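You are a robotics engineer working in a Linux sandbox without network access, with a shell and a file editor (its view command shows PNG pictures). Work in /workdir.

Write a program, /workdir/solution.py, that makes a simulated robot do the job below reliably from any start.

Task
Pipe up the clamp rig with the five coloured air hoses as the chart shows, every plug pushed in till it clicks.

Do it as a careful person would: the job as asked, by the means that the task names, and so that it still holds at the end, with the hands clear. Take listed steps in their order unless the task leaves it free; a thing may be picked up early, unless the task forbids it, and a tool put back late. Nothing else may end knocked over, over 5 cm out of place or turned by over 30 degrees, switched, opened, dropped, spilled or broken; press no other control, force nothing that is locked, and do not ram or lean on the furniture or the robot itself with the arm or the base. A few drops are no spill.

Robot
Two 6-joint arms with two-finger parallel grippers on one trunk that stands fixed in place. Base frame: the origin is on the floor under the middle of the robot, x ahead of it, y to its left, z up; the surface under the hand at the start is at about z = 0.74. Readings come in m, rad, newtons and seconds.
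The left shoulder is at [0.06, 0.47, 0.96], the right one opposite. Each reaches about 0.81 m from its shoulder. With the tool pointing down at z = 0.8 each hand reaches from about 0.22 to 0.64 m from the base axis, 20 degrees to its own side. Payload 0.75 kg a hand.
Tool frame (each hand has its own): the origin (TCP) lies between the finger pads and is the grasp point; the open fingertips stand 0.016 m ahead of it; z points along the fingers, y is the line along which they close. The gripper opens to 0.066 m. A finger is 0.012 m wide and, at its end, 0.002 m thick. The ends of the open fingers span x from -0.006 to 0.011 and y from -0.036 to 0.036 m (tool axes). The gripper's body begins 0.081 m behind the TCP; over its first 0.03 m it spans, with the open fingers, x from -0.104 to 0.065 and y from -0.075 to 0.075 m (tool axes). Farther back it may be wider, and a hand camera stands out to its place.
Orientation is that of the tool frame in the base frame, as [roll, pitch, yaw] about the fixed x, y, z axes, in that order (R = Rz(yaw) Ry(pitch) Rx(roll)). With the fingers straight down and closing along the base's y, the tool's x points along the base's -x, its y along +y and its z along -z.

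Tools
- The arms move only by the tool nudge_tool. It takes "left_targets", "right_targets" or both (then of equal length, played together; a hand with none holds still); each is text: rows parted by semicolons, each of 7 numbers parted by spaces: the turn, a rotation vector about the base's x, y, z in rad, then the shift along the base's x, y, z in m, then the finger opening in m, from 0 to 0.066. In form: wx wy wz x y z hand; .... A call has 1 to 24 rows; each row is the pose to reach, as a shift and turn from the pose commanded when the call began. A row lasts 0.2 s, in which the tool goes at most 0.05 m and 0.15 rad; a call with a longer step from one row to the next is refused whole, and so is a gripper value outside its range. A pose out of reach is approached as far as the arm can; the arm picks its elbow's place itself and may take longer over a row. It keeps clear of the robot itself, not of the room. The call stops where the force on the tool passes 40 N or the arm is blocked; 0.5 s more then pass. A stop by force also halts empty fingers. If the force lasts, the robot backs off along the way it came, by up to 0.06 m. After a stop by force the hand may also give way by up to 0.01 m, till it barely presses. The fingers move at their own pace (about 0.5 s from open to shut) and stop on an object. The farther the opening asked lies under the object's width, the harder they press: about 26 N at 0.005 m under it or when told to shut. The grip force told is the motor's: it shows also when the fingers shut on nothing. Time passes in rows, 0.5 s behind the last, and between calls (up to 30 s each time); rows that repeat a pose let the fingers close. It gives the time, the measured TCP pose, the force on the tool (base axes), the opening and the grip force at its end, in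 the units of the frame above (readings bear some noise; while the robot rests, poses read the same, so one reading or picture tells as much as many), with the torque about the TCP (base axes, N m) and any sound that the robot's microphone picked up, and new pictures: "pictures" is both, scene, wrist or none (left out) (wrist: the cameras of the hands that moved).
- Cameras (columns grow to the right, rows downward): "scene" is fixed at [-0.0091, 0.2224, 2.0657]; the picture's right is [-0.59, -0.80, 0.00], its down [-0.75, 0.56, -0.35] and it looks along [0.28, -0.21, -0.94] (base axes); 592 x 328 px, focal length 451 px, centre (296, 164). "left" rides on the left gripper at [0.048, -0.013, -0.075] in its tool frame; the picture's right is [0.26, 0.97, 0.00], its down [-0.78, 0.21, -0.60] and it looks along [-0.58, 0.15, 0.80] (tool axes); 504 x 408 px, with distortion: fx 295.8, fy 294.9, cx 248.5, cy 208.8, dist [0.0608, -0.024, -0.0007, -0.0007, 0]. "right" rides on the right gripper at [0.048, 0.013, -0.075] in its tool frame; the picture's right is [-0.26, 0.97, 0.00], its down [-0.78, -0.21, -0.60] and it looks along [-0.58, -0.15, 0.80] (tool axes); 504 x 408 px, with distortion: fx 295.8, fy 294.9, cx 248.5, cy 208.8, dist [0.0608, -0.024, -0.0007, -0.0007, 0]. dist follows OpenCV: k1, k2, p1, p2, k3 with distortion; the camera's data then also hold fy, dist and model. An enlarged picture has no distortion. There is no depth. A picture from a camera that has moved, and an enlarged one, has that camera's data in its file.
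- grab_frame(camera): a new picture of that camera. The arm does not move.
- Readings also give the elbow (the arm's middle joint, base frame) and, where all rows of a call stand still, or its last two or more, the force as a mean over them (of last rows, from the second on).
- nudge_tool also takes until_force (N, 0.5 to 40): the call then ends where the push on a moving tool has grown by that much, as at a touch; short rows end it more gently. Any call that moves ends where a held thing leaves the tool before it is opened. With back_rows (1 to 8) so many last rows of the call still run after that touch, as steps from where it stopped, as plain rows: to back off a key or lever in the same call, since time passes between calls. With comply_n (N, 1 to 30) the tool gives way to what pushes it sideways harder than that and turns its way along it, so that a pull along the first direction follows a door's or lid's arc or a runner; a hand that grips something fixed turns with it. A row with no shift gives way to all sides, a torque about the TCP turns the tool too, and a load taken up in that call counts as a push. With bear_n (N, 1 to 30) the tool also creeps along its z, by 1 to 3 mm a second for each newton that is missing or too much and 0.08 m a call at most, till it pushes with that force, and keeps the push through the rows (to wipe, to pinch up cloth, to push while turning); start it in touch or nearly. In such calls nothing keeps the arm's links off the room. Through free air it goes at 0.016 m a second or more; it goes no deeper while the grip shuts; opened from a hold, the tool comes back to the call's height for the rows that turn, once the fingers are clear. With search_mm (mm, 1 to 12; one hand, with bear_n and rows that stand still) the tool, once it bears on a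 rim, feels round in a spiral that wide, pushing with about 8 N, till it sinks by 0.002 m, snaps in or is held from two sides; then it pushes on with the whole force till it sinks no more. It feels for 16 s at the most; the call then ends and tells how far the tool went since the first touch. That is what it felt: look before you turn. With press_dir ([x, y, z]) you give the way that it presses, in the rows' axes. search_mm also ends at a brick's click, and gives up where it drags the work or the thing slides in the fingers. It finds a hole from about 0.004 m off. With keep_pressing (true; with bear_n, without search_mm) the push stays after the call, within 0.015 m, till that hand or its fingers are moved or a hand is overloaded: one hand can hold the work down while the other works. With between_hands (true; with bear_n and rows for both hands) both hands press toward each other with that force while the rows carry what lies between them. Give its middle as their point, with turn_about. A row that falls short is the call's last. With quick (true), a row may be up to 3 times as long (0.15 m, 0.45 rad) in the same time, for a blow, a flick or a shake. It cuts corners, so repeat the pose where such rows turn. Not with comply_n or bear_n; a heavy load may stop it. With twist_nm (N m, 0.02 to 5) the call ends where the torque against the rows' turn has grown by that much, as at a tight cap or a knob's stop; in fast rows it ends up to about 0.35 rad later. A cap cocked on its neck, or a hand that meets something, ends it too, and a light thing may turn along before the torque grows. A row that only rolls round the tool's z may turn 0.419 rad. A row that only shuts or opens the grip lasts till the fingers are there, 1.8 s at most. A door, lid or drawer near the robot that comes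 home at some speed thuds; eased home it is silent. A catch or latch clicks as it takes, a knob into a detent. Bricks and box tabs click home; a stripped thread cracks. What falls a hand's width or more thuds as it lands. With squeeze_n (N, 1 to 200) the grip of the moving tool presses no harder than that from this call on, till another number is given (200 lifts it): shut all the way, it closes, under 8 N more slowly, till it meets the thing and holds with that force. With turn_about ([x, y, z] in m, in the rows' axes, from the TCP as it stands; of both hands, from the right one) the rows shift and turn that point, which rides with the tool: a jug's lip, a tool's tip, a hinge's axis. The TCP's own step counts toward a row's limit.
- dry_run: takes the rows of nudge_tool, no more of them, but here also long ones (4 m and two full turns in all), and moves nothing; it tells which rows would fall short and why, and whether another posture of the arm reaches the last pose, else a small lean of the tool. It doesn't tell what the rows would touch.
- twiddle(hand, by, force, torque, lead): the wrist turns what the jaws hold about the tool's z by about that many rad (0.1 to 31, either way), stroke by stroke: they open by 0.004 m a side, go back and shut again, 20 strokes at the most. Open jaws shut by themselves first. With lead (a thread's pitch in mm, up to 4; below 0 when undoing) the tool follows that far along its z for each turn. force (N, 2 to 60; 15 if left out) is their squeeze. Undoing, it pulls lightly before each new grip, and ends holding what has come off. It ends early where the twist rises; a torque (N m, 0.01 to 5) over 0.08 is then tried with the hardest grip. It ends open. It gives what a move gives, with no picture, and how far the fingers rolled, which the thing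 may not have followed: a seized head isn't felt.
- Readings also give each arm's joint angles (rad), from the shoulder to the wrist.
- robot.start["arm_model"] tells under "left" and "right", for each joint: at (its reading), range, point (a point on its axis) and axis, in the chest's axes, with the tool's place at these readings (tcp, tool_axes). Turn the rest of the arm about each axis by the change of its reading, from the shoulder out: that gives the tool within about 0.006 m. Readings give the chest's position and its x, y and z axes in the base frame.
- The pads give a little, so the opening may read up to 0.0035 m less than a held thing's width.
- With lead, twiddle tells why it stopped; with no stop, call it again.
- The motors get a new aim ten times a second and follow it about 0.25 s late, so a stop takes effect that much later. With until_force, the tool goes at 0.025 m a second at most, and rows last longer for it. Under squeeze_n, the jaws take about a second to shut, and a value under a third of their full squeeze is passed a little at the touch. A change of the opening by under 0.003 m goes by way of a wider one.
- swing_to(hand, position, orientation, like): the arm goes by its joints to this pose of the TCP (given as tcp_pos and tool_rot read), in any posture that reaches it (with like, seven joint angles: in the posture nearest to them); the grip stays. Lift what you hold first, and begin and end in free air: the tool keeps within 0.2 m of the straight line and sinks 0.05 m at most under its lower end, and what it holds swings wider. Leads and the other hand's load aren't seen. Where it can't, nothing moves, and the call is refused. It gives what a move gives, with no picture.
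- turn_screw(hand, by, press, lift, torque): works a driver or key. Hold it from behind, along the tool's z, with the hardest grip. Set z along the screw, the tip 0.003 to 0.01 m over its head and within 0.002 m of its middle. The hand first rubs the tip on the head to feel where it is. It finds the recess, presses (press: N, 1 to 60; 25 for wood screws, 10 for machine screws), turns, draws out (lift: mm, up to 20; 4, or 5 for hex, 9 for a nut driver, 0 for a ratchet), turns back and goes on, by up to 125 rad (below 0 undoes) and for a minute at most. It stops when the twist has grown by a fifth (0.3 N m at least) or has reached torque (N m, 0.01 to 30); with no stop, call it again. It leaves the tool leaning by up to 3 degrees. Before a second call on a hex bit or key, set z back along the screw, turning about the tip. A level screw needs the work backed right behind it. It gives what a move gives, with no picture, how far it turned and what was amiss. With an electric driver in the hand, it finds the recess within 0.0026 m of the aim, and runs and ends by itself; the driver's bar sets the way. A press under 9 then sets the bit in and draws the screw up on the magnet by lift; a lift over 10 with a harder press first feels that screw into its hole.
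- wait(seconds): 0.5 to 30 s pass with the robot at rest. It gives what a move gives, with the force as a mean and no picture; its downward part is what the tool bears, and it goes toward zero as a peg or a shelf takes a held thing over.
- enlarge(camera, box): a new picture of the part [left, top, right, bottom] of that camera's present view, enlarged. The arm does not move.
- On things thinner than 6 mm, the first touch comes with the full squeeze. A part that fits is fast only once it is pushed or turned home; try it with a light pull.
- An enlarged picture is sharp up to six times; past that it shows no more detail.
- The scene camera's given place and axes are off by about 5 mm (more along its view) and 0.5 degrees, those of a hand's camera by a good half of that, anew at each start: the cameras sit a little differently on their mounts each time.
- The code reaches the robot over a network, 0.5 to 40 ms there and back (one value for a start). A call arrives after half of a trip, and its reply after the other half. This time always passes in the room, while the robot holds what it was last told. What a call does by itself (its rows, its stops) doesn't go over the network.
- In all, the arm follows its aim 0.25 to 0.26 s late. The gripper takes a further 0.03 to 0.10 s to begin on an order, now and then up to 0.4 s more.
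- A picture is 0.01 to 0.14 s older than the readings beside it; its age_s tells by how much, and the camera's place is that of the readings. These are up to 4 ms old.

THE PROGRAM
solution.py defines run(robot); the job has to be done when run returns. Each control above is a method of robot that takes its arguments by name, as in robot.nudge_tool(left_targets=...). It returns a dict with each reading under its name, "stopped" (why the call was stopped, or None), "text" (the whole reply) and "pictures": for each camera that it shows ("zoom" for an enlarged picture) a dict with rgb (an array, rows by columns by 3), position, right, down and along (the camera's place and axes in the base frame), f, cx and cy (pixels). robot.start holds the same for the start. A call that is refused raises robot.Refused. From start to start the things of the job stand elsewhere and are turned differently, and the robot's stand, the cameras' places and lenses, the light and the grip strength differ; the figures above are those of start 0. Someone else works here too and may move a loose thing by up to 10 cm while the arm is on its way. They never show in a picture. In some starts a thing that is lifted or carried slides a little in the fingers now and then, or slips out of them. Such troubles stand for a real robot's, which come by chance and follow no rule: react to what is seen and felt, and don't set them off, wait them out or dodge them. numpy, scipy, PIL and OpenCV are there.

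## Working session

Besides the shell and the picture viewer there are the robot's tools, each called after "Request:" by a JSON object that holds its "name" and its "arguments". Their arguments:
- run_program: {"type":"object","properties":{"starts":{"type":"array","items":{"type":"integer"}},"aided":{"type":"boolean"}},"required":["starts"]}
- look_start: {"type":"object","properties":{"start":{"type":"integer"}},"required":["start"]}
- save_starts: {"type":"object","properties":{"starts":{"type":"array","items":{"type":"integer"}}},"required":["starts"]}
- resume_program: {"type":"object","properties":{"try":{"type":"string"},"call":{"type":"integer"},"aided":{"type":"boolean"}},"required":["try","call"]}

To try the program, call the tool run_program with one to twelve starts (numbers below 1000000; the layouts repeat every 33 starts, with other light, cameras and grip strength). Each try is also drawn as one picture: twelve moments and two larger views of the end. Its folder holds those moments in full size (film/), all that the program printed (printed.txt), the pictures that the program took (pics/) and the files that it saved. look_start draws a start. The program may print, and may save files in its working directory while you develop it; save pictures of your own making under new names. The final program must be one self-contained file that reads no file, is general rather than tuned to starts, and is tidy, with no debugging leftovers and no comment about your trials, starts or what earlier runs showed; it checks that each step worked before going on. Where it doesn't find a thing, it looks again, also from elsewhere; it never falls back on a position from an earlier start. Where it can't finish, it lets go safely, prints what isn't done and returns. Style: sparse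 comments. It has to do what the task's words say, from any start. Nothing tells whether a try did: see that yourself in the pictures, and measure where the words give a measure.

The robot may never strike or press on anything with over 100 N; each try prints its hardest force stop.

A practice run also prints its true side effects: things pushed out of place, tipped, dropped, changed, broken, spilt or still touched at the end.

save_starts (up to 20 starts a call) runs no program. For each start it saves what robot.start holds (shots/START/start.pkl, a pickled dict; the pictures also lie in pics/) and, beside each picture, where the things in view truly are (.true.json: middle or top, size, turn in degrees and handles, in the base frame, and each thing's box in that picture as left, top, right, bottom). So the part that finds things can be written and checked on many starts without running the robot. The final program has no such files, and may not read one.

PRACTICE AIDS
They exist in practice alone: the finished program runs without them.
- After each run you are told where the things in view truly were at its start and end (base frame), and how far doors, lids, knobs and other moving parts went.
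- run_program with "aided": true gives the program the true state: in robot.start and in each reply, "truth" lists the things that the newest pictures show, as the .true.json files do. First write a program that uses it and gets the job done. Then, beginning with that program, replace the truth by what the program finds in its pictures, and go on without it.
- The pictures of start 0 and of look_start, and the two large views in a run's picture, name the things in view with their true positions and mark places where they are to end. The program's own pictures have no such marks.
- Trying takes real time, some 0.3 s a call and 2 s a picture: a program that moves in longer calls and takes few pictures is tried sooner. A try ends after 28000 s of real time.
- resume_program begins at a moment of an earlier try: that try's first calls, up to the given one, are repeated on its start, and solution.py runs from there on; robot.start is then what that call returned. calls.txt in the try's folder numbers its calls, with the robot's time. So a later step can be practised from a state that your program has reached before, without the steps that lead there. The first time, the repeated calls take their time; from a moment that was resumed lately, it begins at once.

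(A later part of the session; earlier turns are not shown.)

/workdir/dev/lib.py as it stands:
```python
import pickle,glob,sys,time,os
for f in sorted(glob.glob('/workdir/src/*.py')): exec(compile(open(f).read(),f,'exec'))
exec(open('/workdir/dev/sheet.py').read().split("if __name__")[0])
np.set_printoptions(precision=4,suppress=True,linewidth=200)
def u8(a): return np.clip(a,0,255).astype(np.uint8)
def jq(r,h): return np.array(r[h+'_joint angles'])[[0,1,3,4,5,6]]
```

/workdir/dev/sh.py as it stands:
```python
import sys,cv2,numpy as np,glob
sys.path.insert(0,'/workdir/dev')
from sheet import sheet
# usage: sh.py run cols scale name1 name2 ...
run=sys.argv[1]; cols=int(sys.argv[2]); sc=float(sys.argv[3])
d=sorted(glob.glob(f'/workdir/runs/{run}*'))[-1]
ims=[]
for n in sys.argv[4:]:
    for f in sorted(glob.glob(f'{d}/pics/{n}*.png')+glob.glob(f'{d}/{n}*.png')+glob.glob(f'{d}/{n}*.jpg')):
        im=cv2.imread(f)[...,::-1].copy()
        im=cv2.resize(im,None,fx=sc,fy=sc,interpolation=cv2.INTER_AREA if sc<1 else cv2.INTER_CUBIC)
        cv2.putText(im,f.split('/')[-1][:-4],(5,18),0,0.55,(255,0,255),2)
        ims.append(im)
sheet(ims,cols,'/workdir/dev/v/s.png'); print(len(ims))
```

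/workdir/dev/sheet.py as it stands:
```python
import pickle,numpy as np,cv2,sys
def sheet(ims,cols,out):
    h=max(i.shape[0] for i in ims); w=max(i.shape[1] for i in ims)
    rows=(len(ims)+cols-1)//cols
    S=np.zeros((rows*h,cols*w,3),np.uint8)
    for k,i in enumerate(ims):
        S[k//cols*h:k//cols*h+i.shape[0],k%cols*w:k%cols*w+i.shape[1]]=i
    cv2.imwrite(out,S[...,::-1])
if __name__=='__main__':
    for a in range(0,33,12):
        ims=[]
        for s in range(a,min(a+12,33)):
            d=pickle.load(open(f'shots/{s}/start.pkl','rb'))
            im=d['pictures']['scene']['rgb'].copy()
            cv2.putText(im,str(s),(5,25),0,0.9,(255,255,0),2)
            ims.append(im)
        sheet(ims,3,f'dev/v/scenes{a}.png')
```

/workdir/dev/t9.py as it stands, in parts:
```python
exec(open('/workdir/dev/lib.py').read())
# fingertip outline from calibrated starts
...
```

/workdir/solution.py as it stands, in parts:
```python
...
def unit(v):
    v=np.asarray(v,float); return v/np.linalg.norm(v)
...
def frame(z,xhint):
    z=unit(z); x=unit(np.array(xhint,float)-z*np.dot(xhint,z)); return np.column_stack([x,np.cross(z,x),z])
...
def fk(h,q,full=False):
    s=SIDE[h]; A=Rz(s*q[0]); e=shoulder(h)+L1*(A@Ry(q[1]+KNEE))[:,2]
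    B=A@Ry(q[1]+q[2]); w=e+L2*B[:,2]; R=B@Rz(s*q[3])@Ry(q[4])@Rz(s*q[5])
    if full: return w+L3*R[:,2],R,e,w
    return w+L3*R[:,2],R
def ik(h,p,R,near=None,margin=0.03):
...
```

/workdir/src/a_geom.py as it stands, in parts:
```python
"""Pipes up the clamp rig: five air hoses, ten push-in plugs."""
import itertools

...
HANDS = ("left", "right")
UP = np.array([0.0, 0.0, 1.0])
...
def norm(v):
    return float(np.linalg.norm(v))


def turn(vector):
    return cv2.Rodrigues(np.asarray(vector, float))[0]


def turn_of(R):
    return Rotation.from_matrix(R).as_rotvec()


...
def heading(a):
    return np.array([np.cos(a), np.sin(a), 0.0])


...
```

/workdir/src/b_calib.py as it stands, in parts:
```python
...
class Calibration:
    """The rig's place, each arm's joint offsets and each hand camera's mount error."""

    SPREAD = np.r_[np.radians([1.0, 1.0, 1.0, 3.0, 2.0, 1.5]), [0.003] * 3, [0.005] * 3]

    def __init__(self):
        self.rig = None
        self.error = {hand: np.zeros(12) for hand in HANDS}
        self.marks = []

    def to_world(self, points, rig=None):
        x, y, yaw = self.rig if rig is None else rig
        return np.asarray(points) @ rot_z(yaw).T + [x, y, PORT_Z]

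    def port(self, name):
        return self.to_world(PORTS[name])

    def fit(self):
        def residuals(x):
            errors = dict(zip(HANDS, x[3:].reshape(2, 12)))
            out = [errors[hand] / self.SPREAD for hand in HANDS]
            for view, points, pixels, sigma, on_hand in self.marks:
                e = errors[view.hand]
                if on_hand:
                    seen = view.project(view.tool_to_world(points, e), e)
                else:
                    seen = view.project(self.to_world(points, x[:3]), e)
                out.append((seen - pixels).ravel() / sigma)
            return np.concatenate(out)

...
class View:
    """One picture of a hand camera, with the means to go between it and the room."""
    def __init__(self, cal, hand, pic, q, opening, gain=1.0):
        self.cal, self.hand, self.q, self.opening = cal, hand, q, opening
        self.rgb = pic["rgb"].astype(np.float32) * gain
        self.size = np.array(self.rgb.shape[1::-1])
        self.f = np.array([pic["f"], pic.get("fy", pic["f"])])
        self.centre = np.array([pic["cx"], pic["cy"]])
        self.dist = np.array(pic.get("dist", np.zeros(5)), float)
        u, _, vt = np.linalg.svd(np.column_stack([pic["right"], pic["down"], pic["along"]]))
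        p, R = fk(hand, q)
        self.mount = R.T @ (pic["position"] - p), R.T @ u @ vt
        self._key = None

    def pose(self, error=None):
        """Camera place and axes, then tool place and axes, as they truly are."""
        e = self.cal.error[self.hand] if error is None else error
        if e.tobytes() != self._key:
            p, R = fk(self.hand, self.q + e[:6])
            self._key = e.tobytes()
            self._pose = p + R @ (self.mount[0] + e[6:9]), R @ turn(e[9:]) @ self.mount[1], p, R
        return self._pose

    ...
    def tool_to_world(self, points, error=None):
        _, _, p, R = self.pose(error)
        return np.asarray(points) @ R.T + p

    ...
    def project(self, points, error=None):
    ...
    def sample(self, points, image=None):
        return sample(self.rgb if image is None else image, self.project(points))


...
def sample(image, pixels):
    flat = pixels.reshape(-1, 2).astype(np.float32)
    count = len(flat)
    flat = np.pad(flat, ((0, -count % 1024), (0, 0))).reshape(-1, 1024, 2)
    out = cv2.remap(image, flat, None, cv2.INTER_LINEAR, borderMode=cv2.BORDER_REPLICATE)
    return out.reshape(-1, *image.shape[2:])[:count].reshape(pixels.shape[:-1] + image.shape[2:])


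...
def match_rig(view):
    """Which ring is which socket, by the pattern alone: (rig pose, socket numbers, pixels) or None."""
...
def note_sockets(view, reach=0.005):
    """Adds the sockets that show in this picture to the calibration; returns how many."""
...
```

View /workdir/dev/v/s.png

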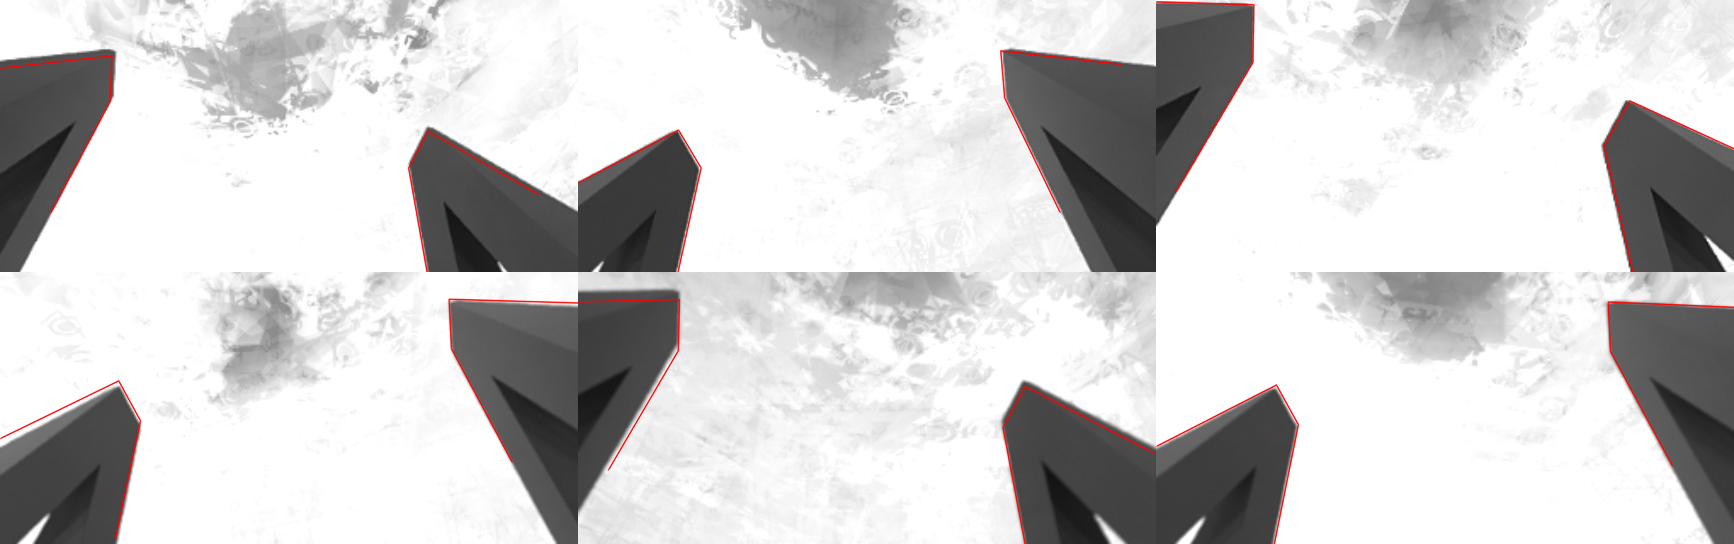

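```bash
cd /workdir; python3 - <<'E'
import re
s=open('src/b_calib.py').read()
s=s.replace('''each arm's joint offsets and each hand camera's mount error."""''','''and for each arm: joint offsets, camera shift and turn, fingertip shift."""''')
s=s.replace("[0.003] * 3, [0.005] * 3]","[0.004] * 3, [0.005] * 3, [0.0007] * 3]")
s=s.replace("np.zeros(12) for hand","np.zeros(15) for hand").replace("reshape(2, 12)","reshape(2, 15)")
s=s.replace('''        p, R = fk(hand, q)
        self.mount = R.T @ (pic["position"] - p), R.T @ u @ vt
''','''        p, R = fk(hand, q)
        self.mount = cal.mount.setdefault(hand, (R.T @ (pic["position"] - p), R.T @ u @ vt))
        R = u @ vt @ self.mount[1].T
        exact = ik(hand, pic["position"] - R @ self.mount[0], R, -0.1, 0.0)
        if exact is not None and abs(q[4]) > 0.05 and norm(exact - q) < 0.1:
            self.q = exact
''')
s=s.replace("        self.marks = []\n","        self.mount = {}\n        self.marks = []\n")
s=s.replace("R @ turn(e[9:]) @ self.mount[1], p, R","R @ turn(e[9:12]) @ self.mount[1], p + R @ e[12:], R")
s+='''
# Outline of a fingertip as its camera sees it: tool x, y beyond the pad, tool z.
FINGERTIP = np.array([[13.6, 11.3, -10], [7.9, 0.25, 16], [-2.1, 0.1, 16], [-11.3, 2.6, -10]]) / 1000


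def note_fingertips(views):
    """Adds the fingertips, seen in several pictures with the same opening, to the calibration."""
    view = views[0]
    grey = np.log(np.percentile([v.rgb.mean(2) for v in views], 70, axis=0).astype(np.float32) + 10)
    grey = cv2.GaussianBlur(grey, (0, 0), 1.2)
    slope = np.dstack([cv2.Sobel(grey, -1, 1, 0), cv2.Sobel(grey, -1, 0, 1)])
    for side in (1, -1):
        corners = (FINGERTIP + [0, view.opening / 2, 0]) * [1, side, 1]
        u = view.project(view.tool_to_world(corners))
        steps = np.linspace(0.05, 0.45, 10)[:, None]
        edges = [(u[1] + steps * (u[0] - u[1]), u[1] - u[0]), (u[1] + (0.1 + 1.6 * steps) * (u[2] - u[1]), u[2] - u[1]),
                 (u[2] + steps * (u[3] - u[2]), u[3] - u[2])]
        shift = np.zeros(2)
        for span, step in ((36, 1.5), (1.5, 0.25)):
            shifts = shift + np.array(list(itertools.product(np.arange(-span, span + 0.01, step), repeat=2)))
            scores = [np.maximum(sample(slope, shifts[:, None] + at) @ (side * unit([-d[1], d[0]])), 0).mean(1) for at, d in edges]
            total = np.prod(scores, axis=0)
            shift = shifts[total.argmax()]
        if total.max() > 0.1:
            view.cal.marks.append((view, corners[1:3], u[1:3] + shift, 0.5, True))

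'''
open('src/b_calib.py','w').write(s)
E
cat > src/c_motion.py <<'E'

# ---------------------------------------------------------------- moving

WIDE = 0.066


class Halt(Exception):
    """A move was stopped, refused or out of reach."""


class Arm:
    """One arm. Its joints stick within a band round their command; the band is learnt and made up for."""

    def __init__(self, station, hand):
        self.station, self.hand = station, hand
        self.band = np.array([0.0025, 0.017, 0.008, 0.003, 0.003, 0.003])
        self.sag = np.array([0.0, -0.014, 0.0, 0.0, -0.012, 0.0])
        self.opening = min(WIDE, self.width)
        self.command = self.read() + self.sag

    def reading(self, name):
        return self.station.state[f"{self.hand}_{name}"]

    @property
    def width(self):
        return self.reading("width")

    @property
    def error(self):
        return self.station.cal.error[self.hand]

    def read(self):
        q = np.array(self.reading("joint angles"))[[0, 1, 3, 4, 5, 6]]
        R = Rotation.from_euler("xyz", self.reading("tool_rot")).as_matrix()
        exact = ik(self.hand, np.array(self.reading("tcp_pos")), R, -0.1, 0.0)
        return exact if exact is not None and q[4] > 0.2 and norm(exact - q) < 0.05 else q

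    def pose_at(self, q):
        p, R = fk(self.hand, q + self.error[:6])
        return p + R @ self.error[12:], R

    def pose(self):
        return self.pose_at(self.read())

    def solve(self, p, R, margin=0.06, slack=0.008):
        """The joint readings at which the fingers truly have this pose."""
        q = ik(self.hand, p - R @ self.error[12:], R, -0.1, slack)
        if q is None:
            return None
        q = q - self.error[:6]
        return q if np.all(q > Q_LOW + margin) and np.all(q < Q_HIGH - margin) else None

    def line(self, p, R, step=0.02, start=None):
        """Joint waypoints of a straight move; None if part of it is out of reach."""
        p0, R0 = self.pose() if start is None else start
        spin = turn_of(R @ R0.T)
        n = max(1, int(np.ceil(max(norm(p - p0) / step, norm(spin) / (step * 5)))))
        path = [self.solve(p0 + (p - p0) * k / n, turn(spin * k / n) @ R0, 0.01, 0.002) for k in range(1, n + 1)]
        return None if any(q is None for q in path) else path

    def commands(self, path):
        """Commands that lead the joints along this path in spite of their stickiness, and how each ends up loaded."""
        q = self.read()
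        load = np.clip((self.command - q - self.sag) / self.band, -1, 1)
        out = []
        for goal in path:
            load = np.clip(load + (goal - q) / 0.0012, -1, 1)
            q = goal
            out.append(goal + self.sag + load * self.band)
        return out

    def learn(self, before, path):
        q = self.read()
        lag = self.command - q
        last = path[-1] - (path[-2] if len(path) > 1 else before)
        moved = (np.abs(last) > 0.002) & ((q - before) * last > 0) & (np.abs(q - before) > 0.0015)
        self.sag = np.where(moved, lag - np.sign(last) * self.band, np.clip(self.sag, lag - self.band, lag + self.band))

    def rebase(self):
        self.command = self.read() + self.sag

    def follow(self, path, opening=None, **options):
        return self.station.follow({self: path}, {self: opening}, **options)

    def move(self, p, R=None, opening=None, step=0.02, **options):
        path = self.line(p, self.pose()[1] if R is None else R, step)
        if path is None:
            raise Halt(f"the {self.hand} arm can't reach that far")
        return self.follow(path, opening, **options)

    def settle(self, p, R, within=0.001, step=0.01, tries=4):
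        """Moves to a pose and corrects till the readings are this near to it."""
        for k in range(tries + 1):
            p1, R1 = self.pose()
            miss = norm(p1 - p) + 0.02 * norm(turn_of(R1 @ R.T))
            if miss < within or k == tries:
                return miss
            self.move(p, R, step=step)

    def grip(self, opening, rows=2, **options):
        self.opening = opening
        return self.station.act("nudge_tool", **{f"{self.hand}_targets": ";".join([f"0 0 0 0 0 0 {opening:.4f}"] * rows)}, **options)

    def look(self, at=None, zoom=1.0):
        """A picture from this hand; with zoom, an enlargement round the point `at`."""
        station = self.station
        if zoom > 1:
            whole = View(station.cal, self.hand, station.robot.start["pictures"][self.hand], self.start_q, self.width)
            whole.q = self.read()
            half = whole.size / zoom / 2
            middle = np.clip(whole.project(at), half, whole.size - half)
            box = [int(x) for x in (*(middle - half), *(middle + half))]
            pic = station.act("enlarge", camera=self.hand, box=box)["pictures"]["zoom"]
        else:
            pic = station.act("grab_frame", camera=self.hand)["pictures"][self.hand]
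        return View(station.cal, self.hand, pic, self.read(), self.width, station.gain[self.hand])

    def aimed(self, eye, target, up, pitch=0.0):
        """The tool pose that puts the camera at `eye`, with `target` that far (rad) above the picture's middle."""
        offset, C = self.station.cal.mount[self.hand]
        W = frame(target - eye, np.cross(target - eye, up))
        W = turn(-pitch * W[:, 0]) @ W
        R = W @ C.T
        return eye - R @ offset, R


class Station:
    """The robot with what is known of it."""

    def __init__(self, robot):
        self.robot, self.state = robot, robot.start
        self.cal = Calibration()
        self.gain = {hand: np.ones(3, np.float32) for hand in HANDS}
        self.arms = {hand: Arm(self, hand) for hand in HANDS}
        for hand, arm in self.arms.items():
            arm.start_q = arm.read()
            View(self.cal, hand, robot.start["pictures"][hand], arm.start_q, arm.width)

    def act(self, name, **arguments):
        try:
            reply = getattr(self.robot, name)(**arguments)
        except self.robot.Refused as refusal:
            raise Halt(f"{name} was refused: {refusal}") from None
        if "left_tcp_pos" in reply:
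            self.state = reply
        return reply

    def follow(self, paths, openings=None, may_stop=False, **options):
        """Plays joint paths on one or both arms. Raises Halt at a stop, unless one is expected."""
        count = max(len(path) for path in paths.values())
        before = {arm: arm.read() for arm in paths}
        tracks = {}
        for arm, path in paths.items():
            if openings and openings.get(arm) is not None:
                arm.opening = openings[arm]
            tracks[arm] = np.array([arm.command] + arm.commands(path))

        def at(arm, s):
            track = tracks[arm]
            x = s * (len(track) - 1)
            i = min(int(x), len(track) - 2)
            return track[i] + (x - i) * (track[i + 1] - track[i])

        def too_long(s0, s1):
            ends = [(fk(arm.hand, at(arm, s0)), fk(arm.hand, at(arm, s1))) for arm in paths]
            return max(max(norm(a[0] - b[0]) / 0.047, norm(turn_of(a[1] @ b[1].T)) / 0.14) for a, b in ends)

        marks = []
        for k in range(count):
            parts = int(too_long(k / count, (k + 1) / count) * 1.05) + 1
            marks += [(k + (i + 1) / parts) / count for i in range(parts)]
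        for first in range(0, len(marks), 24):
            chunk, targets = marks[first:first + 24], {}
            for arm in paths:
                p0, R0 = fk(arm.hand, arm.command)
                poses = [fk(arm.hand, at(arm, s)) for s in chunk]
                targets[f"{arm.hand}_targets"] = ";".join(
                    " ".join(f"{x:.5f}" for x in (*turn_of(R @ R0.T), *(p - p0), arm.opening)) for p, R in poses)
            reply = self.act("nudge_tool", **targets, **options)
            if reply["stopped"]:
                for arm in paths:
                    arm.rebase()
                if may_stop:
                    return reply
                raise Halt(f"a move was stopped: {reply['stopped']}")
            for arm in paths:
                arm.command = at(arm, chunk[-1])
        for arm, path in paths.items():
            arm.learn(before[arm], path)
        return reply


def joint_line(q0, q1, step=0.12):
    n = int(np.abs(q1 - q0).max() / step) + 1
    return [q0 + (q1 - q0) * k / n for k in range(1, n + 1)]

E
cat > dev/hook.py <<'E'

import pickle, time, traceback
np.set_printoptions(precision=4,suppress=True,linewidth=220)
LOG=[]
def log(*a):
    with open('log.txt','a') as f: print(f'[{len(LOG)-1}]',*a,file=f)
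class Tap:
    def __init__(s,robot):
        s._r=robot; s.start=robot.start; s.Refused=robot.Refused; s.f=open('log.pkl','wb'); s.keep('start',{},robot.start)
    def keep(s,name,k,r):
        LOG.append(name); pickle.dump((name,k,r),s.f); s.f.flush()
    def __getattr__(s,name):
        def call(**k):
            try: r=getattr(s._r,name)(**k)
            except s.Refused as e: log('REFUSED',name,e); raise
            s.keep(name,k,r)
            extra=[l for l in r['text'].split('\n') if not l.startswith(('left','right','chest','t:','taken')) and 'f, cx and cy' not in l]
            if r.get('stopped') or extra: log('   reply',name,r.get('stopped'),extra)
            return r
        return call
def mm(v): return np.round(np.asarray(v)*1e3,1)
def dg(v): return np.round(np.degrees(v),1)
E
cat >> dev/lib.py <<'E'
def load(run):
    f=open(sorted(glob.glob(f'/workdir/runs/{run}*/log.pkl'))[-1],'rb'); L=[]
    while True:
        try: L.append(pickle.load(f))
        except EOFError: return L
def mm(v): return np.round(np.asarray(v)*1e3,1)
def dg(v): return np.round(np.degrees(v),1)
E
cat > src/d_survey.py <<'E'

# ---------------------------------------------------------------- first look round

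DOWN = np.diag([-1.0, 1.0, -1.0])


def park_pose(hand):
    return np.array([0.30, -0.40 * MIRROR[hand], 1.06]), DOWN


def white_balance(views):
    pixels = np.concatenate([v.rgb[::6, ::6].reshape(-1, 3) for v in views])
    level = pixels.mean(1)
    plain = pixels[(level > np.percentile(level, 45)) & (np.ptp(pixels, axis=1) < 0.35 * level)]
    return (150 / np.median(plain, axis=0)).astype(np.float32)


def calibrate(station):
    """Finds the rig, and from pictures of its sockets the errors of both arms and cameras."""
    cal = station.cal
    for arm in station.arms.values():
        arm.move(arm.pose()[0] * [1, 1, 0] + [0, 0, 1.06], opening=WIDE, step=0.04)
        arm.follow(joint_line(arm.read(), arm.solve(*park_pose(arm.hand))))
    for hand, arm in station.arms.items():
        side, views = -MIRROR[hand], []
        for guess in ([cal.to_world([-0.05, 0.03, 0])] if cal.rig is not None else []) + [
                np.array([x, y, PORT_Z]) for x in (0.46, 0.38, 0.54) for y in (-0.03, 0.08, -0.14)]:
            q = arm.solve(*arm.aimed(guess + [-0.14, 0.06 * side, 0.30], guess, -UP, 0.42))
            if q is None:
                continue
            arm.follow(joint_line(arm.read(), q))
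            views.append(arm.look())
            station.gain[hand] = station.gain[hand] * white_balance(views[-1:])
            views[-1].rgb *= white_balance(views[-1:])
            match = match_rig(views[-1])
            if match:
                break
        else:
            raise Halt("the rig wasn't found")
        if cal.rig is None:
            cal.rig = match[0]
        cal.marks.append((views[-1], SOCKETS[match[1]], match[2], 1.0, False))
        cal.fit()
        middle = cal.to_world([-0.05, 0.03, 0])
        for bearing, height, away, roll in ((190, 0.20, 0.13, -1.0), (150, 0.17, 0.19, -0.5), (100, 0.17, 0.19, 0.0),
                                            (120, 0.20, 0.13, 0.9), (170, 0.20, 0.15, 1.1)):
            eye = middle + away * heading(np.radians(bearing) * side) + height * UP
            q = arm.solve(*arm.aimed(eye, middle, turn(unit(middle - eye) * roll * side) @ -UP, 0.3), 0.1)
            if q is not None and q[4] > 0.2:
                arm.follow(joint_line(arm.read(), q))
                views.append(arm.look())
                match = match_rig(views[-1])
                if match:
                    cal.marks.append((views[-1], SOCKETS[match[1]], match[2], 1.0, False))
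                else:
                    note_sockets(views[-1], 0.012)
                cal.fit()
        cal.marks = [m for m in cal.marks if m[0].hand != hand]
        for view in views:
            note_sockets(view)
        note_fingertips(views)
        cal.fit()
        arm.follow(joint_line(arm.read(), arm.solve(*park_pose(hand))))

E
cat > dev/e6.py <<'E'
def tr(r,col):
    for t in r.get('truth',[]):
        if t['name']==col+' hose plug': log('   true',t['centre'],t['yaw'],t['tilt'])
def run(robot):
    st=Station(Tap(robot)); calibrate(st); cal=st.cal
    log(cal.rig)
    for h,e in cal.error.items(): log(h,dg(e[:6]),mm(e[6:9]),dg(e[9:12]),mm(e[12:]))
    for v,P,px,_,on in cal.marks: log(v.hand,len(P),np.round(v.q,1),np.round(np.abs(v.project(v.tool_to_world(P) if on else cal.to_world(P))-px).max(),1))
    pickle.dump((cal.rig,cal.error,cal.mount,st.gain),open('cal.pkl','wb'))
    arm=st.arms['right']
    pl=[t for t in robot.start['truth'] if t['name']=='yellow hose plug']
    t=pl[0]; c=np.array(t['centre']); d=heading(np.radians(t['yaw'])); al=np.radians(46)
    z=d*np.cos(al)-UP*np.sin(al); R=frame(z,d); g=c-d*0.008-R@[.003,0,.009]
    arm.follow(joint_line(arm.read(),arm.solve(g-z*.06+UP*.04,R)),.032)
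    for k in (.03,0):
        for i in range(3):
            arm.move(g-z*k,R,step=.01); log(k,mm(arm.pose()[0]-g+z*k),dg(turn_of(arm.pose()[1]@R.T)),mm(arm.sag))
        arm.look(); arm.look(c,2.5)
    arm.grip(0,4); log(arm.width,arm.reading('finger_force')); arm.look(c,2.5)
    arm.move(g+UP*.15); 
    az=np.radians(-135); R2=frame(-heading(az)*np.sin(al)-UP*np.cos(al),-UP)
    P=cal.port('2'); g2=P+UP*.028-R2@[.003,0,.009]
    arm.follow(joint_line(arm.read(),arm.solve(g2+UP*.18,R2)))
    for k in (.03,.006):
        for i in range(3):
            arm.move(g2+UP*k,R2,step=.01); log(k,mm(arm.pose()[0]-g2-UP*k),dg(turn_of(arm.pose()[1]@R2.T)),mm(arm.sag))
        arm.look(); tr(st.act('grab_frame',camera='scene'),'yellow'); log(P)
    pickle.dump((arm.command,arm.sag,g2,R2),open('arm.pkl','wb'))
    log('READY')
    for i in range(12):
        r=st.act('nudge_tool',right_targets='0 0 0 0 0 -0.002 0;0 0 0 0 0 -0.004 0',pictures='wrist' if i%3==2 else 'none')
        log(mm(arm.pose()[0]-g2),arm.reading('force'),arm.width); tr(r,'yellow')
        if 'click' in r['text']: break
    tr(st.act('grab_frame',camera='scene'),'yellow'); arm.look()
    arm.rebase(); arm.grip(.03); arm.move(g2-R2[:,2]*.08); arm.look(); tr(st.act('grab_frame',camera='scene'),'yellow')
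    st.act('enlarge',camera='scene',box=[200,90,400,230])
E
cat src/*.py dev/hook.py dev/e6.py > solution.py
```

```text
(no output)
```

Request:
{"name": "run_program", "arguments": {"starts": [15], "aided": true}}

```text
start 15: the program ran to its end; ended at 93 s after 72 calls; force stops 0; side effects: none; picture: runs/009_start15/film.png
truly, at the start (base frame, m): red air hose middle [0.378, -0.298, 0.744]; red hose plug middle [0.276, -0.342, 0.747], turned -167.0 degrees; red hose plug middle [0.267, -0.301, 0.747], turned -167.0 degrees; blue air hose middle [0.512, 0.275, 0.744]; blue hose plug middle [0.4, 0.264, 0.747], turned 174.0 degrees; blue hose plug middle [0.404, 0.306, 0.747], turned 176.0 degrees; yellow air hose middle [0.428, -0.464, 0.744]; yellow hose plug middle [0.323, -0.422, 0.747], turned 147.0 degrees; yellow hose plug middle [0.346, -0.387, 0.747], turned 148.0 degrees; green air hose middle [0.385, 0.165, 0.744]; green hose plug middle [0.274, 0.192, 0.747], turned 145.0 degrees; green hose plug middle [0.299, 0.226, 0.747], turned 144.0 degrees; white air hose middle [0.317, -0.069, 0.744]; white hose plug middle [0.284, 0.038, 0.747], turned 95.0 degrees; white hose plug middle [0.325, 0.042, 0.747], turned 97.0 degrees
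truly, at the end (base frame, m): red air hose middle [0.378, -0.298, 0.744]; red hose plug middle [0.276, -0.342, 0.747], turned -167.0 degrees; red hose plug middle [0.267, -0.301, 0.747], turned -167.0 degrees; blue air hose middle [0.512, 0.275, 0.744]; blue hose plug middle [0.4, 0.264, 0.747], turned 174.0 degrees; blue hose plug middle [0.404, 0.306, 0.747], turned 176.0 degrees; yellow air hose middle [0.571, 0.037, 0.775]; yellow hose plug middle [0.54, -0.068, 0.8], turned 163.0 degrees; yellow hose plug middle [0.499, -0.043, 0.8], turned 146.0 degrees; green air hose middle [0.385, 0.165, 0.744]; green hose plug middle [0.274, 0.192, 0.747], turned 145.0 degrees; green hose plug middle [0.299, 0.226, 0.747], turned 144.0 degrees; white air hose middle [0.317, -0.069, 0.744]; white hose plug middle [0.284, 0.038, 0.747], turned 95.0 degrees; white hose plug middle [0.325, 0.042, 0.747], turned 97.0 degrees; hose chart middle [0.804, -0.112, 0.873], turned -96.0 degrees
```

```bash
cd /workdir; cat runs/009*/log.txt | cut -c1-250; ls runs/009*/pics | grep png | tr '\n' ' '
```

```text
[28] [ 0.5169 -0.0826  0.0014]
[28] left [-0.2  0.1  0.3 -0.6  0.4 -1.3] [ 4.  -1.5 -4.1] [-0.1 -0.1 -0.5] [-0.5 -0.8  0.2]
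[28] right [ 0.5  0.1  0.2 -1.  -0.7 -1.7] [ 2.7 -0.4  0.9] [ 0.3 -0.1  0.4] [ 0.5  0.7 -0.6]
[28] left 9 [ 1.   0.7  0.7 -0.1  1.6  0.3] 0.3
[28] left 6 [ 1.1  0.7  1.  -0.3  1.   2. ] 0.4
[28] left 9 [ 1.   0.4  1.6 -0.1  0.6  0.8] 0.6
[28] left 8 [ 0.7  0.5  1.3  0.4  0.9 -1.1] 0.8
[28] left 7 [ 1.   0.6  1.1 -0.3  1.  -1. ] 0.6
[28] left 2 [ 1.   0.7  0.7 -0.1  1.6  0.3] 0.4
[28] left 2 [ 1.   0.7  0.7 -0.1  1.6  0.3] 0.3
[28] right 8 [ 0.9  0.4  1.2 -0.1  1.4  0.3] 0.5
[28] right 7 [ 1.   0.4  1.6 -0.3  0.8  2. ] 0.3
[28] right 9 [ 0.8  0.2  1.9 -0.   0.5  0.5] 0.6
[28] right 8 [ 0.5  0.3  1.7  0.5  0.8 -1.4] 0.4
[28] right 7 [ 0.9  0.3  1.6 -0.3  0.8 -1.1] 1.1
[28] right 7 [ 1.1  0.6  1.2 -0.6  1.4 -0.2] 0.5
[28] right 2 [ 0.9  0.4  1.2 -0.1  1.4  0.3] 0.4
[28] right 2 [ 0.9  0.4  1.2 -0.1  1.4  0.3] 0.3
[30] 0.03 [ 0.8  0.7 -1. ] [ 0.2  0.2 -0.3] [  3.7 -16.4  -6.3   3.2  -5.5  -2.6]
[31] 0.03 [-0.6  0.4 -2.2] [0.1 0.  0.4] [  3.7 -22.4  -5.8   4.5  -2.    3.2]
[32] 0.03 [-1.4  0.4  0.4] [-0.1  0.   0.1] [  1.9 -18.7  -5.8   4.5   0.3   3. ]
[35] 0 [ 0.9 -1.1  0.9] [0.1 0.  0.1] [  4.7 -18.7  -1.3   6.5  -5.9   4.5]
[36] 0 [ 0.8 -1.1  0.9] [ 0.2 -0.  -0. ] [  8.5 -18.1   1.9   7.  -11.    5. ]
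[37] 0 [ 0.8 -1.1  0.9] [ 0.  -0.1 -0.2] [ 12.  -15.6   2.9   7.5 -12.8   4.9]
[40] 0.016 32.2
[44] 0.03 [-0.1  2.   2.6] [ 0.1 -0.2 -0.2] [ -2.7 -18.2  -7.4  48.1  -5.9 -49.4]
[45] 0.03 [ 0.7 -0.1 -0. ] [-0.1  0.  -0.1] [ -2.3 -19.6  -3.5  72.3  -6.2 -73.2]
[46] 0.03 [-0.9 -1.9 -2.9] [-0.2  0.1  0.2] [ -2.3 -19.6 -10.5  40.4  -4.2 -35.9]
[48]    true [0.519, -0.085, 0.841] 45.0 1
[48]    true [0.5, -0.036, 0.812] 41.0 9
[48] [ 0.5169 -0.0826  0.792 ]
[49] 0.006 [-0.7 -0.7  0.7] [-0.3 -0.  -0.1] [ -2.3 -15.5 -10.5  98.8  -2.2 -94.1]
[50] 0.006 [-0.1  0.5 -0.1] [ 0.   0.1 -0.2] [  -3.9  -16.4   -9.   123.1   -2.1 -123.3]
[51] 0.006 [ 0.1  0.3 -1. ] [ 0.1 -0.1  0.1] [ -3.9 -16.4  -9.   62.5  -0.1 -61.5]
[53]    true [0.52, -0.083, 0.82] 45.0 0
[53]    true [0.501, -0.038, 0.812] 41.0 4
[53] [ 0.5169 -0.0826  0.792 ]
[53] READY
[54] [ 1.3 -0.2  5.7] [-1.1, -0.4, 2.3] 0.016
[54]    true [0.521, -0.083, 0.82] 45.0 0
[54]    true [0.501, -0.038, 0.812] 41.0 4
[55] [1.5 0.5 5. ] [-2.1, -1.5, 2.5] 0.016
[55]    true [0.521, -0.083, 0.819] 45.0 0
[55]    true [0.501, -0.038, 0.812] 41.0 3
[56] [1.4 0.3 0.6] [-2.0, -2.1, 2.4] 0.016
[56]    true [0.521, -0.083, 0.815] 45.0 0
[56]    true [0.502, -0.038, 0.812] 41.0 1
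[57] [ 1.7  0.4 -2.3] [-2.5, -2.2, 3.5] 0.016
[57]    true [0.521, -0.083, 0.812] 45.0 0
[57]    true [0.502, -0.038, 0.812] 41.0 1
[58] [ 2.2  1.2 -2.3] [-2.8, -2.7, 6.0] 0.016
[58]    true [0.522, -0.082, 0.812] 45.0 0
[58]    true [0.501, -0.039, 0.812] 41.0 3
[59] [ 2.8  1.5 -2. ] [-5.2, -3.7, 10.6] 0.016
[59]    true [0.523, -0.082, 0.812] 45.0 1
[59]    true [0.502, -0.038, 0.812] 41.0 0
[60] [ 3.6  1.9 -3. ] [-6.3, -3.9, 12.4] 0.016
[60]    true [0.523, -0.081, 0.812] 45.0 4
[60]    true [0.502, -0.038, 0.812] 41.0 0
[61] [ 4.5  2.6 -2.1] [-6.0, -4.3, 14.0] 0.016
[61]    true [0.524, -0.08, 0.812] 45.0 6
[61]    true [0.503, -0.038, 0.812] 41.0 2
[62] [ 5.5  3.3 -2.6] [-4.6, -4.3, 16.3] 0.016
[62]    true [0.525, -0.08, 0.812] 45.0 9
[62]    true [0.503, -0.037, 0.812] 41.0 5
[63] [ 5.2  4.7 -2.6] [-7.8, -5.1, 18.4] 0.016
[63]    true [0.526, -0.079, 0.812] 45.0 11
[63]    true [0.506, -0.035, 0.812] 41.0 13
[64] [ 7.2  4.9 -4. ] [-5.2, -3.2, 18.9] 0.016
[64]    true [0.527, -0.077, 0.812] 45.0 18
[64]    true [0.509, -0.032, 0.811] 41.0 26
[65] [ 8.8  6.4 -4.7] [-3.4, -1.6, 18.2] 0.0162
[65]    true [0.529, -0.076, 0.811] 44.0 25
[65]    true [0.501, -0.034, 0.807] 14.0 50
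[66]    true [0.529, -0.076, 0.811] 44.0 25
[66]    true [0.5, -0.034, 0.807] 13.0 51
[71]    true [0.54, -0.068, 0.8] 163.0 108
[71]    true [0.499, -0.043, 0.8] 146.0 91
000_left.png 000_right.png 000_scene.png 007_left.png 010_left.png 012_left.png 015_left.png 017_left.png 021_right.png 024_right.png 026_right.png 029_right.png 031_right.png 034_right.png 042_right.png 043_zoom.png 047_right.png 048_zoom.png 050_zoom.png 058_right.png 059_scene.png 063_right.png 064_scene.png 067_right.png 070_right.png 074_right.png 077_right.png 079_scene.png 080_right.png 083_right.png 084_scene.png 085_zoom.png 
```

```bash
cd /workdir; python3 dev/sh.py 009 4 .9 048 050 058 063 064 070 077 079 083 084 085 
```

```text
11
```

View /workdir/dev/v/s.png

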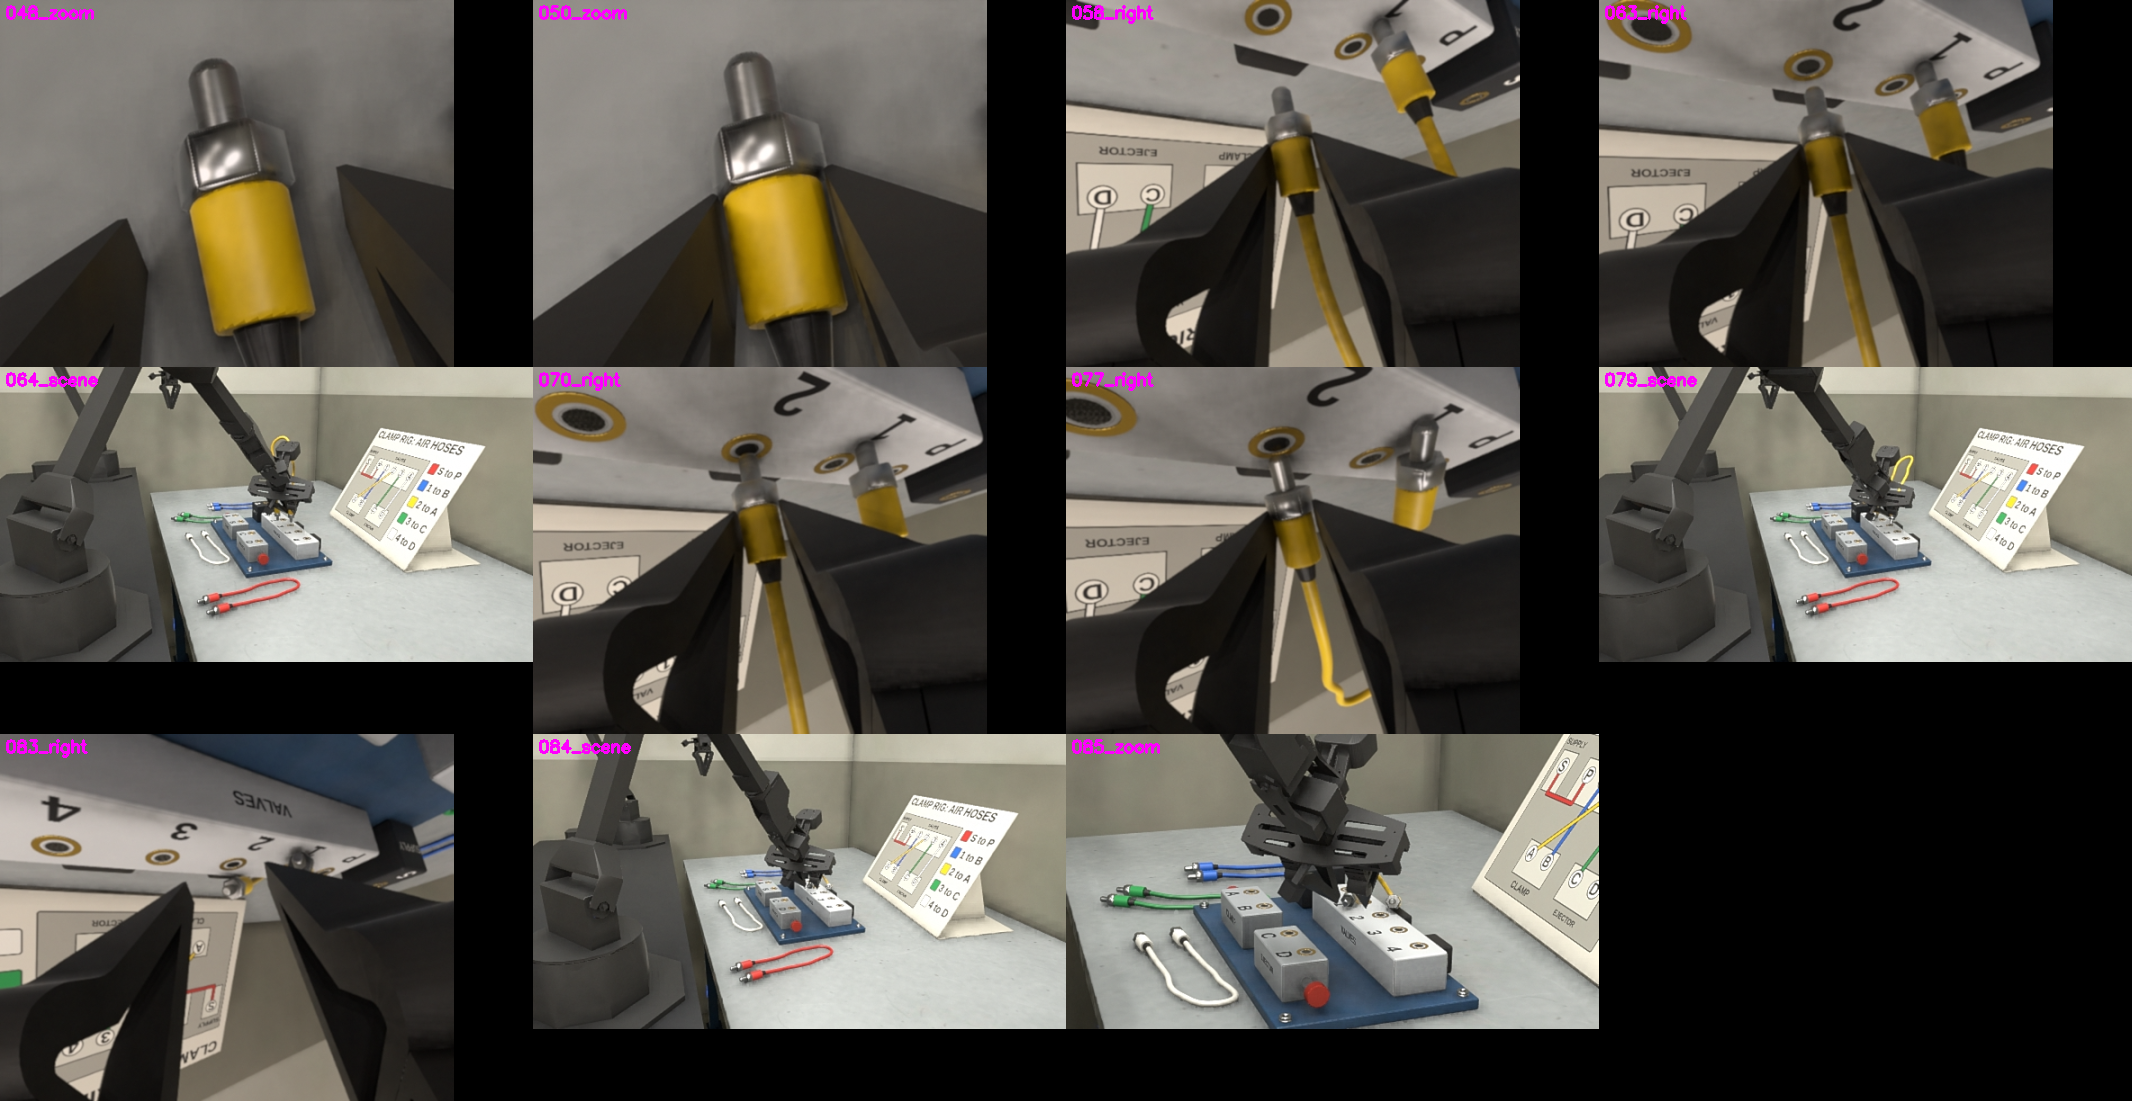

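```bash
cd /workdir; cat >> dev/lib.py <<'E'
def views(run,calfile='cal.pkl'):
    L=load(run); d=sorted(glob.glob(f'/workdir/runs/{run}*'))[-1]
    cal=Calibration(); cal.rig,cal.error,cal.mount,gain=pickle.load(open(calfile if '/' in calfile else d+'/'+calfile,'rb'))[:4]
    V={}; st=None
    for i,(n,k,r) in enumerate(L):
        if 'left_tcp_pos' in r: st=r
        for c,pic in r.get('pictures',{}).items():
            h=k.get('camera') if c=='zoom' else c
            if h in HANDS: V[i]=View(cal,h,pic,jq(st,h),st[h+'_width'],gain[h]); V[i].truth=r.get('truth')
    return L,cal,V
E
cat > dev/t10.py <<'E'
exec(open('/workdir/dev/lib.py').read())
L,cal,V=views('009'); print(list(V))
ims=[]
for i in (33,34,39):
    v=V[i]; c=np.array([0.323,-0.422,0.7475]); d=heading(np.radians(147)); n=np.cross(UP,d)
    A,B=np.meshgrid(np.arange(30,-40,-.1),np.arange(20,-20,-.1),indexing='ij')
    im=u8(v.sample(c+A[...,None]*d/1e3+B[...,None]*n/1e3))
    for a in range(30,-40,-5): cv2.line(im,(0,(30-a)*10),(400,(30-a)*10),(255,0,255),1); cv2.putText(im,str(a),(0,(30-a)*10-2),0,.4,(255,255,255))
    for b in range(20,-20,-5): cv2.line(im,((20-b)*10,0),((20-b)*10,700),(0,255,255),1)
    ims.append(im); print(mm(v.eye-c)@np.c_[d,n,UP])
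sheet(ims,3,'/workdir/dev/v/s.png')
E
python3 dev/t10.py
cat > dev/e7.py <<'E'
def tr(r,col):
    for t in r.get('truth',[]):
        if t['name']==col+' hose plug': log('   true',t['centre'],t['yaw'],t['tilt'])
def run(robot):
    st=Station(Tap(robot)); cal=st.cal; D='/workdir/runs/009_start15/'
    cal.rig,cal.error,cal.mount,st.gain=pickle.load(open(D+'cal.pkl','rb'))
    arm=st.arms['right']; arm.command,arm.sag,g2,R2=pickle.load(open(D+'arm.pkl','rb'))
    g2=g2+[-.0035,-.0015,0]
    arm.settle(g2+UP*.012,R2); log(arm.settle(g2+UP*.002,R2,.0007)); arm.look()
    for i in range(14):
        r=st.act('nudge_tool',right_targets='0 0 0 0 0 -0.002 0;0 0 0 0 0 -0.004 0',pictures='wrist')
        log(mm(arm.pose()[0]-g2),arm.reading('force'),arm.width,[(t['centre'],t['tilt']) for t in r['truth'] if t['name']=='yellow hose plug'][:1])
        if 'click' in r['text']: log(r['text'][-300:],{k:v for k,v in r.items() if not k.startswith(('left','right','pict','text','truth'))}); break
    tr(st.act('grab_frame',camera='scene'),'yellow'); arm.look()
    arm.rebase(); arm.grip(.03); arm.move(g2-R2[:,2]*.08); arm.look(); tr(st.act('grab_frame',camera='scene'),'yellow')
    st.act('enlarge',camera='scene',box=[200,90,400,230])
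E
cat > dev/sub.py <<'E'
E
python3 - <<'E'
s=open('/workdir/src/c_motion.py').read()
s=s.replace('''            arm.start_q = arm.read()
            View(self.cal, hand, robot.start["pictures"][hand], arm.start_q, arm.width)
''','''            pic = robot.start["pictures"].get(hand) or self.act("grab_frame", camera=hand)["pictures"][hand]
            arm.lens = View(self.cal, hand, pic, arm.read(), arm.width)
''')
s=s.replace('''            whole = View(station.cal, self.hand, station.robot.start["pictures"][self.hand], self.start_q, self.width)
            whole.q = self.read()
''','''            whole = self.sight()
''')
s=s.replace('''    def look(self''','''    def sight(self, q=None):
        """What the camera covers at these joint angles, without a new picture."""
        view = copy.copy(self.lens)
        view.q, view.key = self.read() if q is None else q, None
        return view

    def look(self''')
open('/workdir/src/c_motion.py','w').write(s)
s=open('/workdir/src/b_calib.py').read().replace('self._key','self.key'); open('/workdir/src/b_calib.py','w').write(s)
s=open('/workdir/src/a_geom.py').read().replace('import itertools','import copy\nimport itertools'); open('/workdir/src/a_geom.py','w').write(s)
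E
cat src/*.py dev/hook.py dev/e7.py > solution.py
```

```text
[0, 6, 8, 10, 12, 14, 17, 19, 21, 23, 25, 27, 33, 34, 38, 39, 41, 47, 52, 56, 59, 62, 65, 67, 70]
[-49.9594 -11.9354 114.6   ]
[-49.9594 -11.9354 114.7   ]
[-31.8404 -11.377   93.7   ]
```

View /workdir/dev/v/s.png

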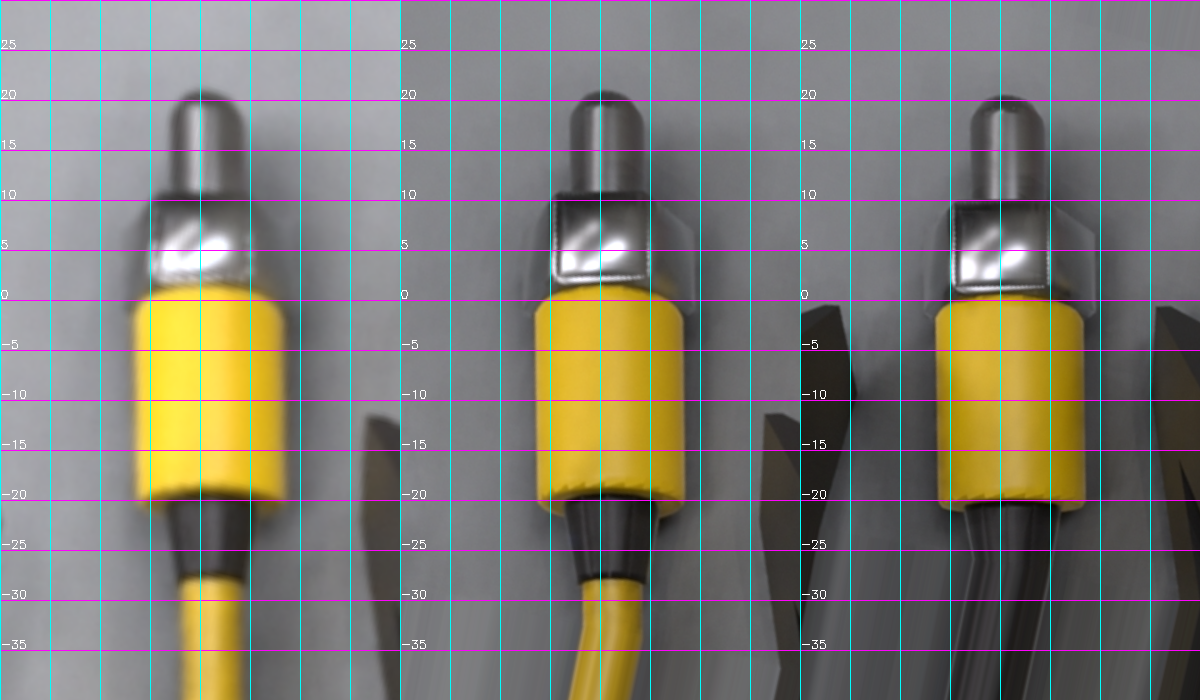

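Request:
{"name": "resume_program", "arguments": {"try": "runs/009_start15", "call": 53, "aided": true}}

```text
start 15: the program crashed; ended at 107 s after 29 calls; force stops 2, the hardest at 50 N; side effects: none; picture: runs/010_start15/film.png
truly, at the start (base frame, m): red air hose middle [0.378, -0.298, 0.744]; red hose plug middle [0.276, -0.342, 0.747], turned -167.0 degrees; red hose plug middle [0.267, -0.301, 0.747], turned -167.0 degrees; blue air hose middle [0.512, 0.275, 0.744]; blue hose plug middle [0.4, 0.264, 0.747], turned 174.0 degrees; blue hose plug middle [0.404, 0.306, 0.747], turned 176.0 degrees; yellow air hose middle [0.428, -0.464, 0.744]; yellow hose plug middle [0.323, -0.422, 0.747], turned 147.0 degrees; yellow hose plug middle [0.346, -0.387, 0.747], turned 148.0 degrees; green air hose middle [0.385, 0.165, 0.744]; green hose plug middle [0.274, 0.192, 0.747], turned 145.0 degrees; green hose plug middle [0.299, 0.226, 0.747], turned 144.0 degrees; white air hose middle [0.317, -0.069, 0.744]; white hose plug middle [0.284, 0.038, 0.747], turned 95.0 degrees; white hose plug middle [0.325, 0.042, 0.747], turned 97.0 degrees
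truly, at the end (base frame, m): red air hose middle [0.378, -0.298, 0.744]; red hose plug middle [0.276, -0.342, 0.747], turned -167.0 degrees; red hose plug middle [0.267, -0.301, 0.747], turned -167.0 degrees; blue air hose middle [0.512, 0.275, 0.744]; blue hose plug middle [0.4, 0.264, 0.747], turned 174.0 degrees; blue hose plug middle [0.404, 0.306, 0.747], turned 176.0 degrees; yellow air hose middle [0.572, 0.039, 0.775]; yellow hose plug middle [0.54, -0.066, 0.799], turned 162.0 degrees; yellow hose plug middle [0.496, -0.039, 0.8], turned 142.0 degrees; green air hose middle [0.385, 0.165, 0.744]; green hose plug middle [0.274, 0.192, 0.747], turned 145.0 degrees; green hose plug middle [0.299, 0.226, 0.747], turned 144.0 degrees; white air hose middle [0.317, -0.069, 0.744]; white hose plug middle [0.284, 0.038, 0.747], turned 95.0 degrees; white hose plug middle [0.325, 0.042, 0.747], turned 97.0 degrees; hose chart middle [0.804, -0.112, 0.873], turned -96.0 degrees
Traceback (most recent call last):
  File "solution.py", line 650, in run
    arm.rebase(); arm.grip(.03); arm.move(g2-R2[:,2]*.08); arm.look(); tr(st.act('grab_frame',camera='scene'),'yellow')
                                 ~~~~~~~~^^^^^^^^^^^^^^^^
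  File "solution.py", line 437, in move
    return self.follow(path, opening, **options)
           ~~~~~~~~~~~^^^^^^^^^^^^^^^^^^^^^^^^^^
  File "solution.py", line 431, in follow
    return self.station.follow({self: path}, {self: opening}, **options)
           ~~~~~~~~~~~~~~~~~~~^^^^^^^^^^^^^^^^^^^^^^^^^^^^^^^^^^^^^^^^^^
  File "solution.py", line 538, in follow
    raise Halt(f"a move was stopped: {reply['stopped']}")
<run_path>.Halt: a move was stopped: stopped in row 3 (right hand): the force on the tool passed its limit at 47 N (the readings are from after the stop); the commanded pose is now the measured one
```

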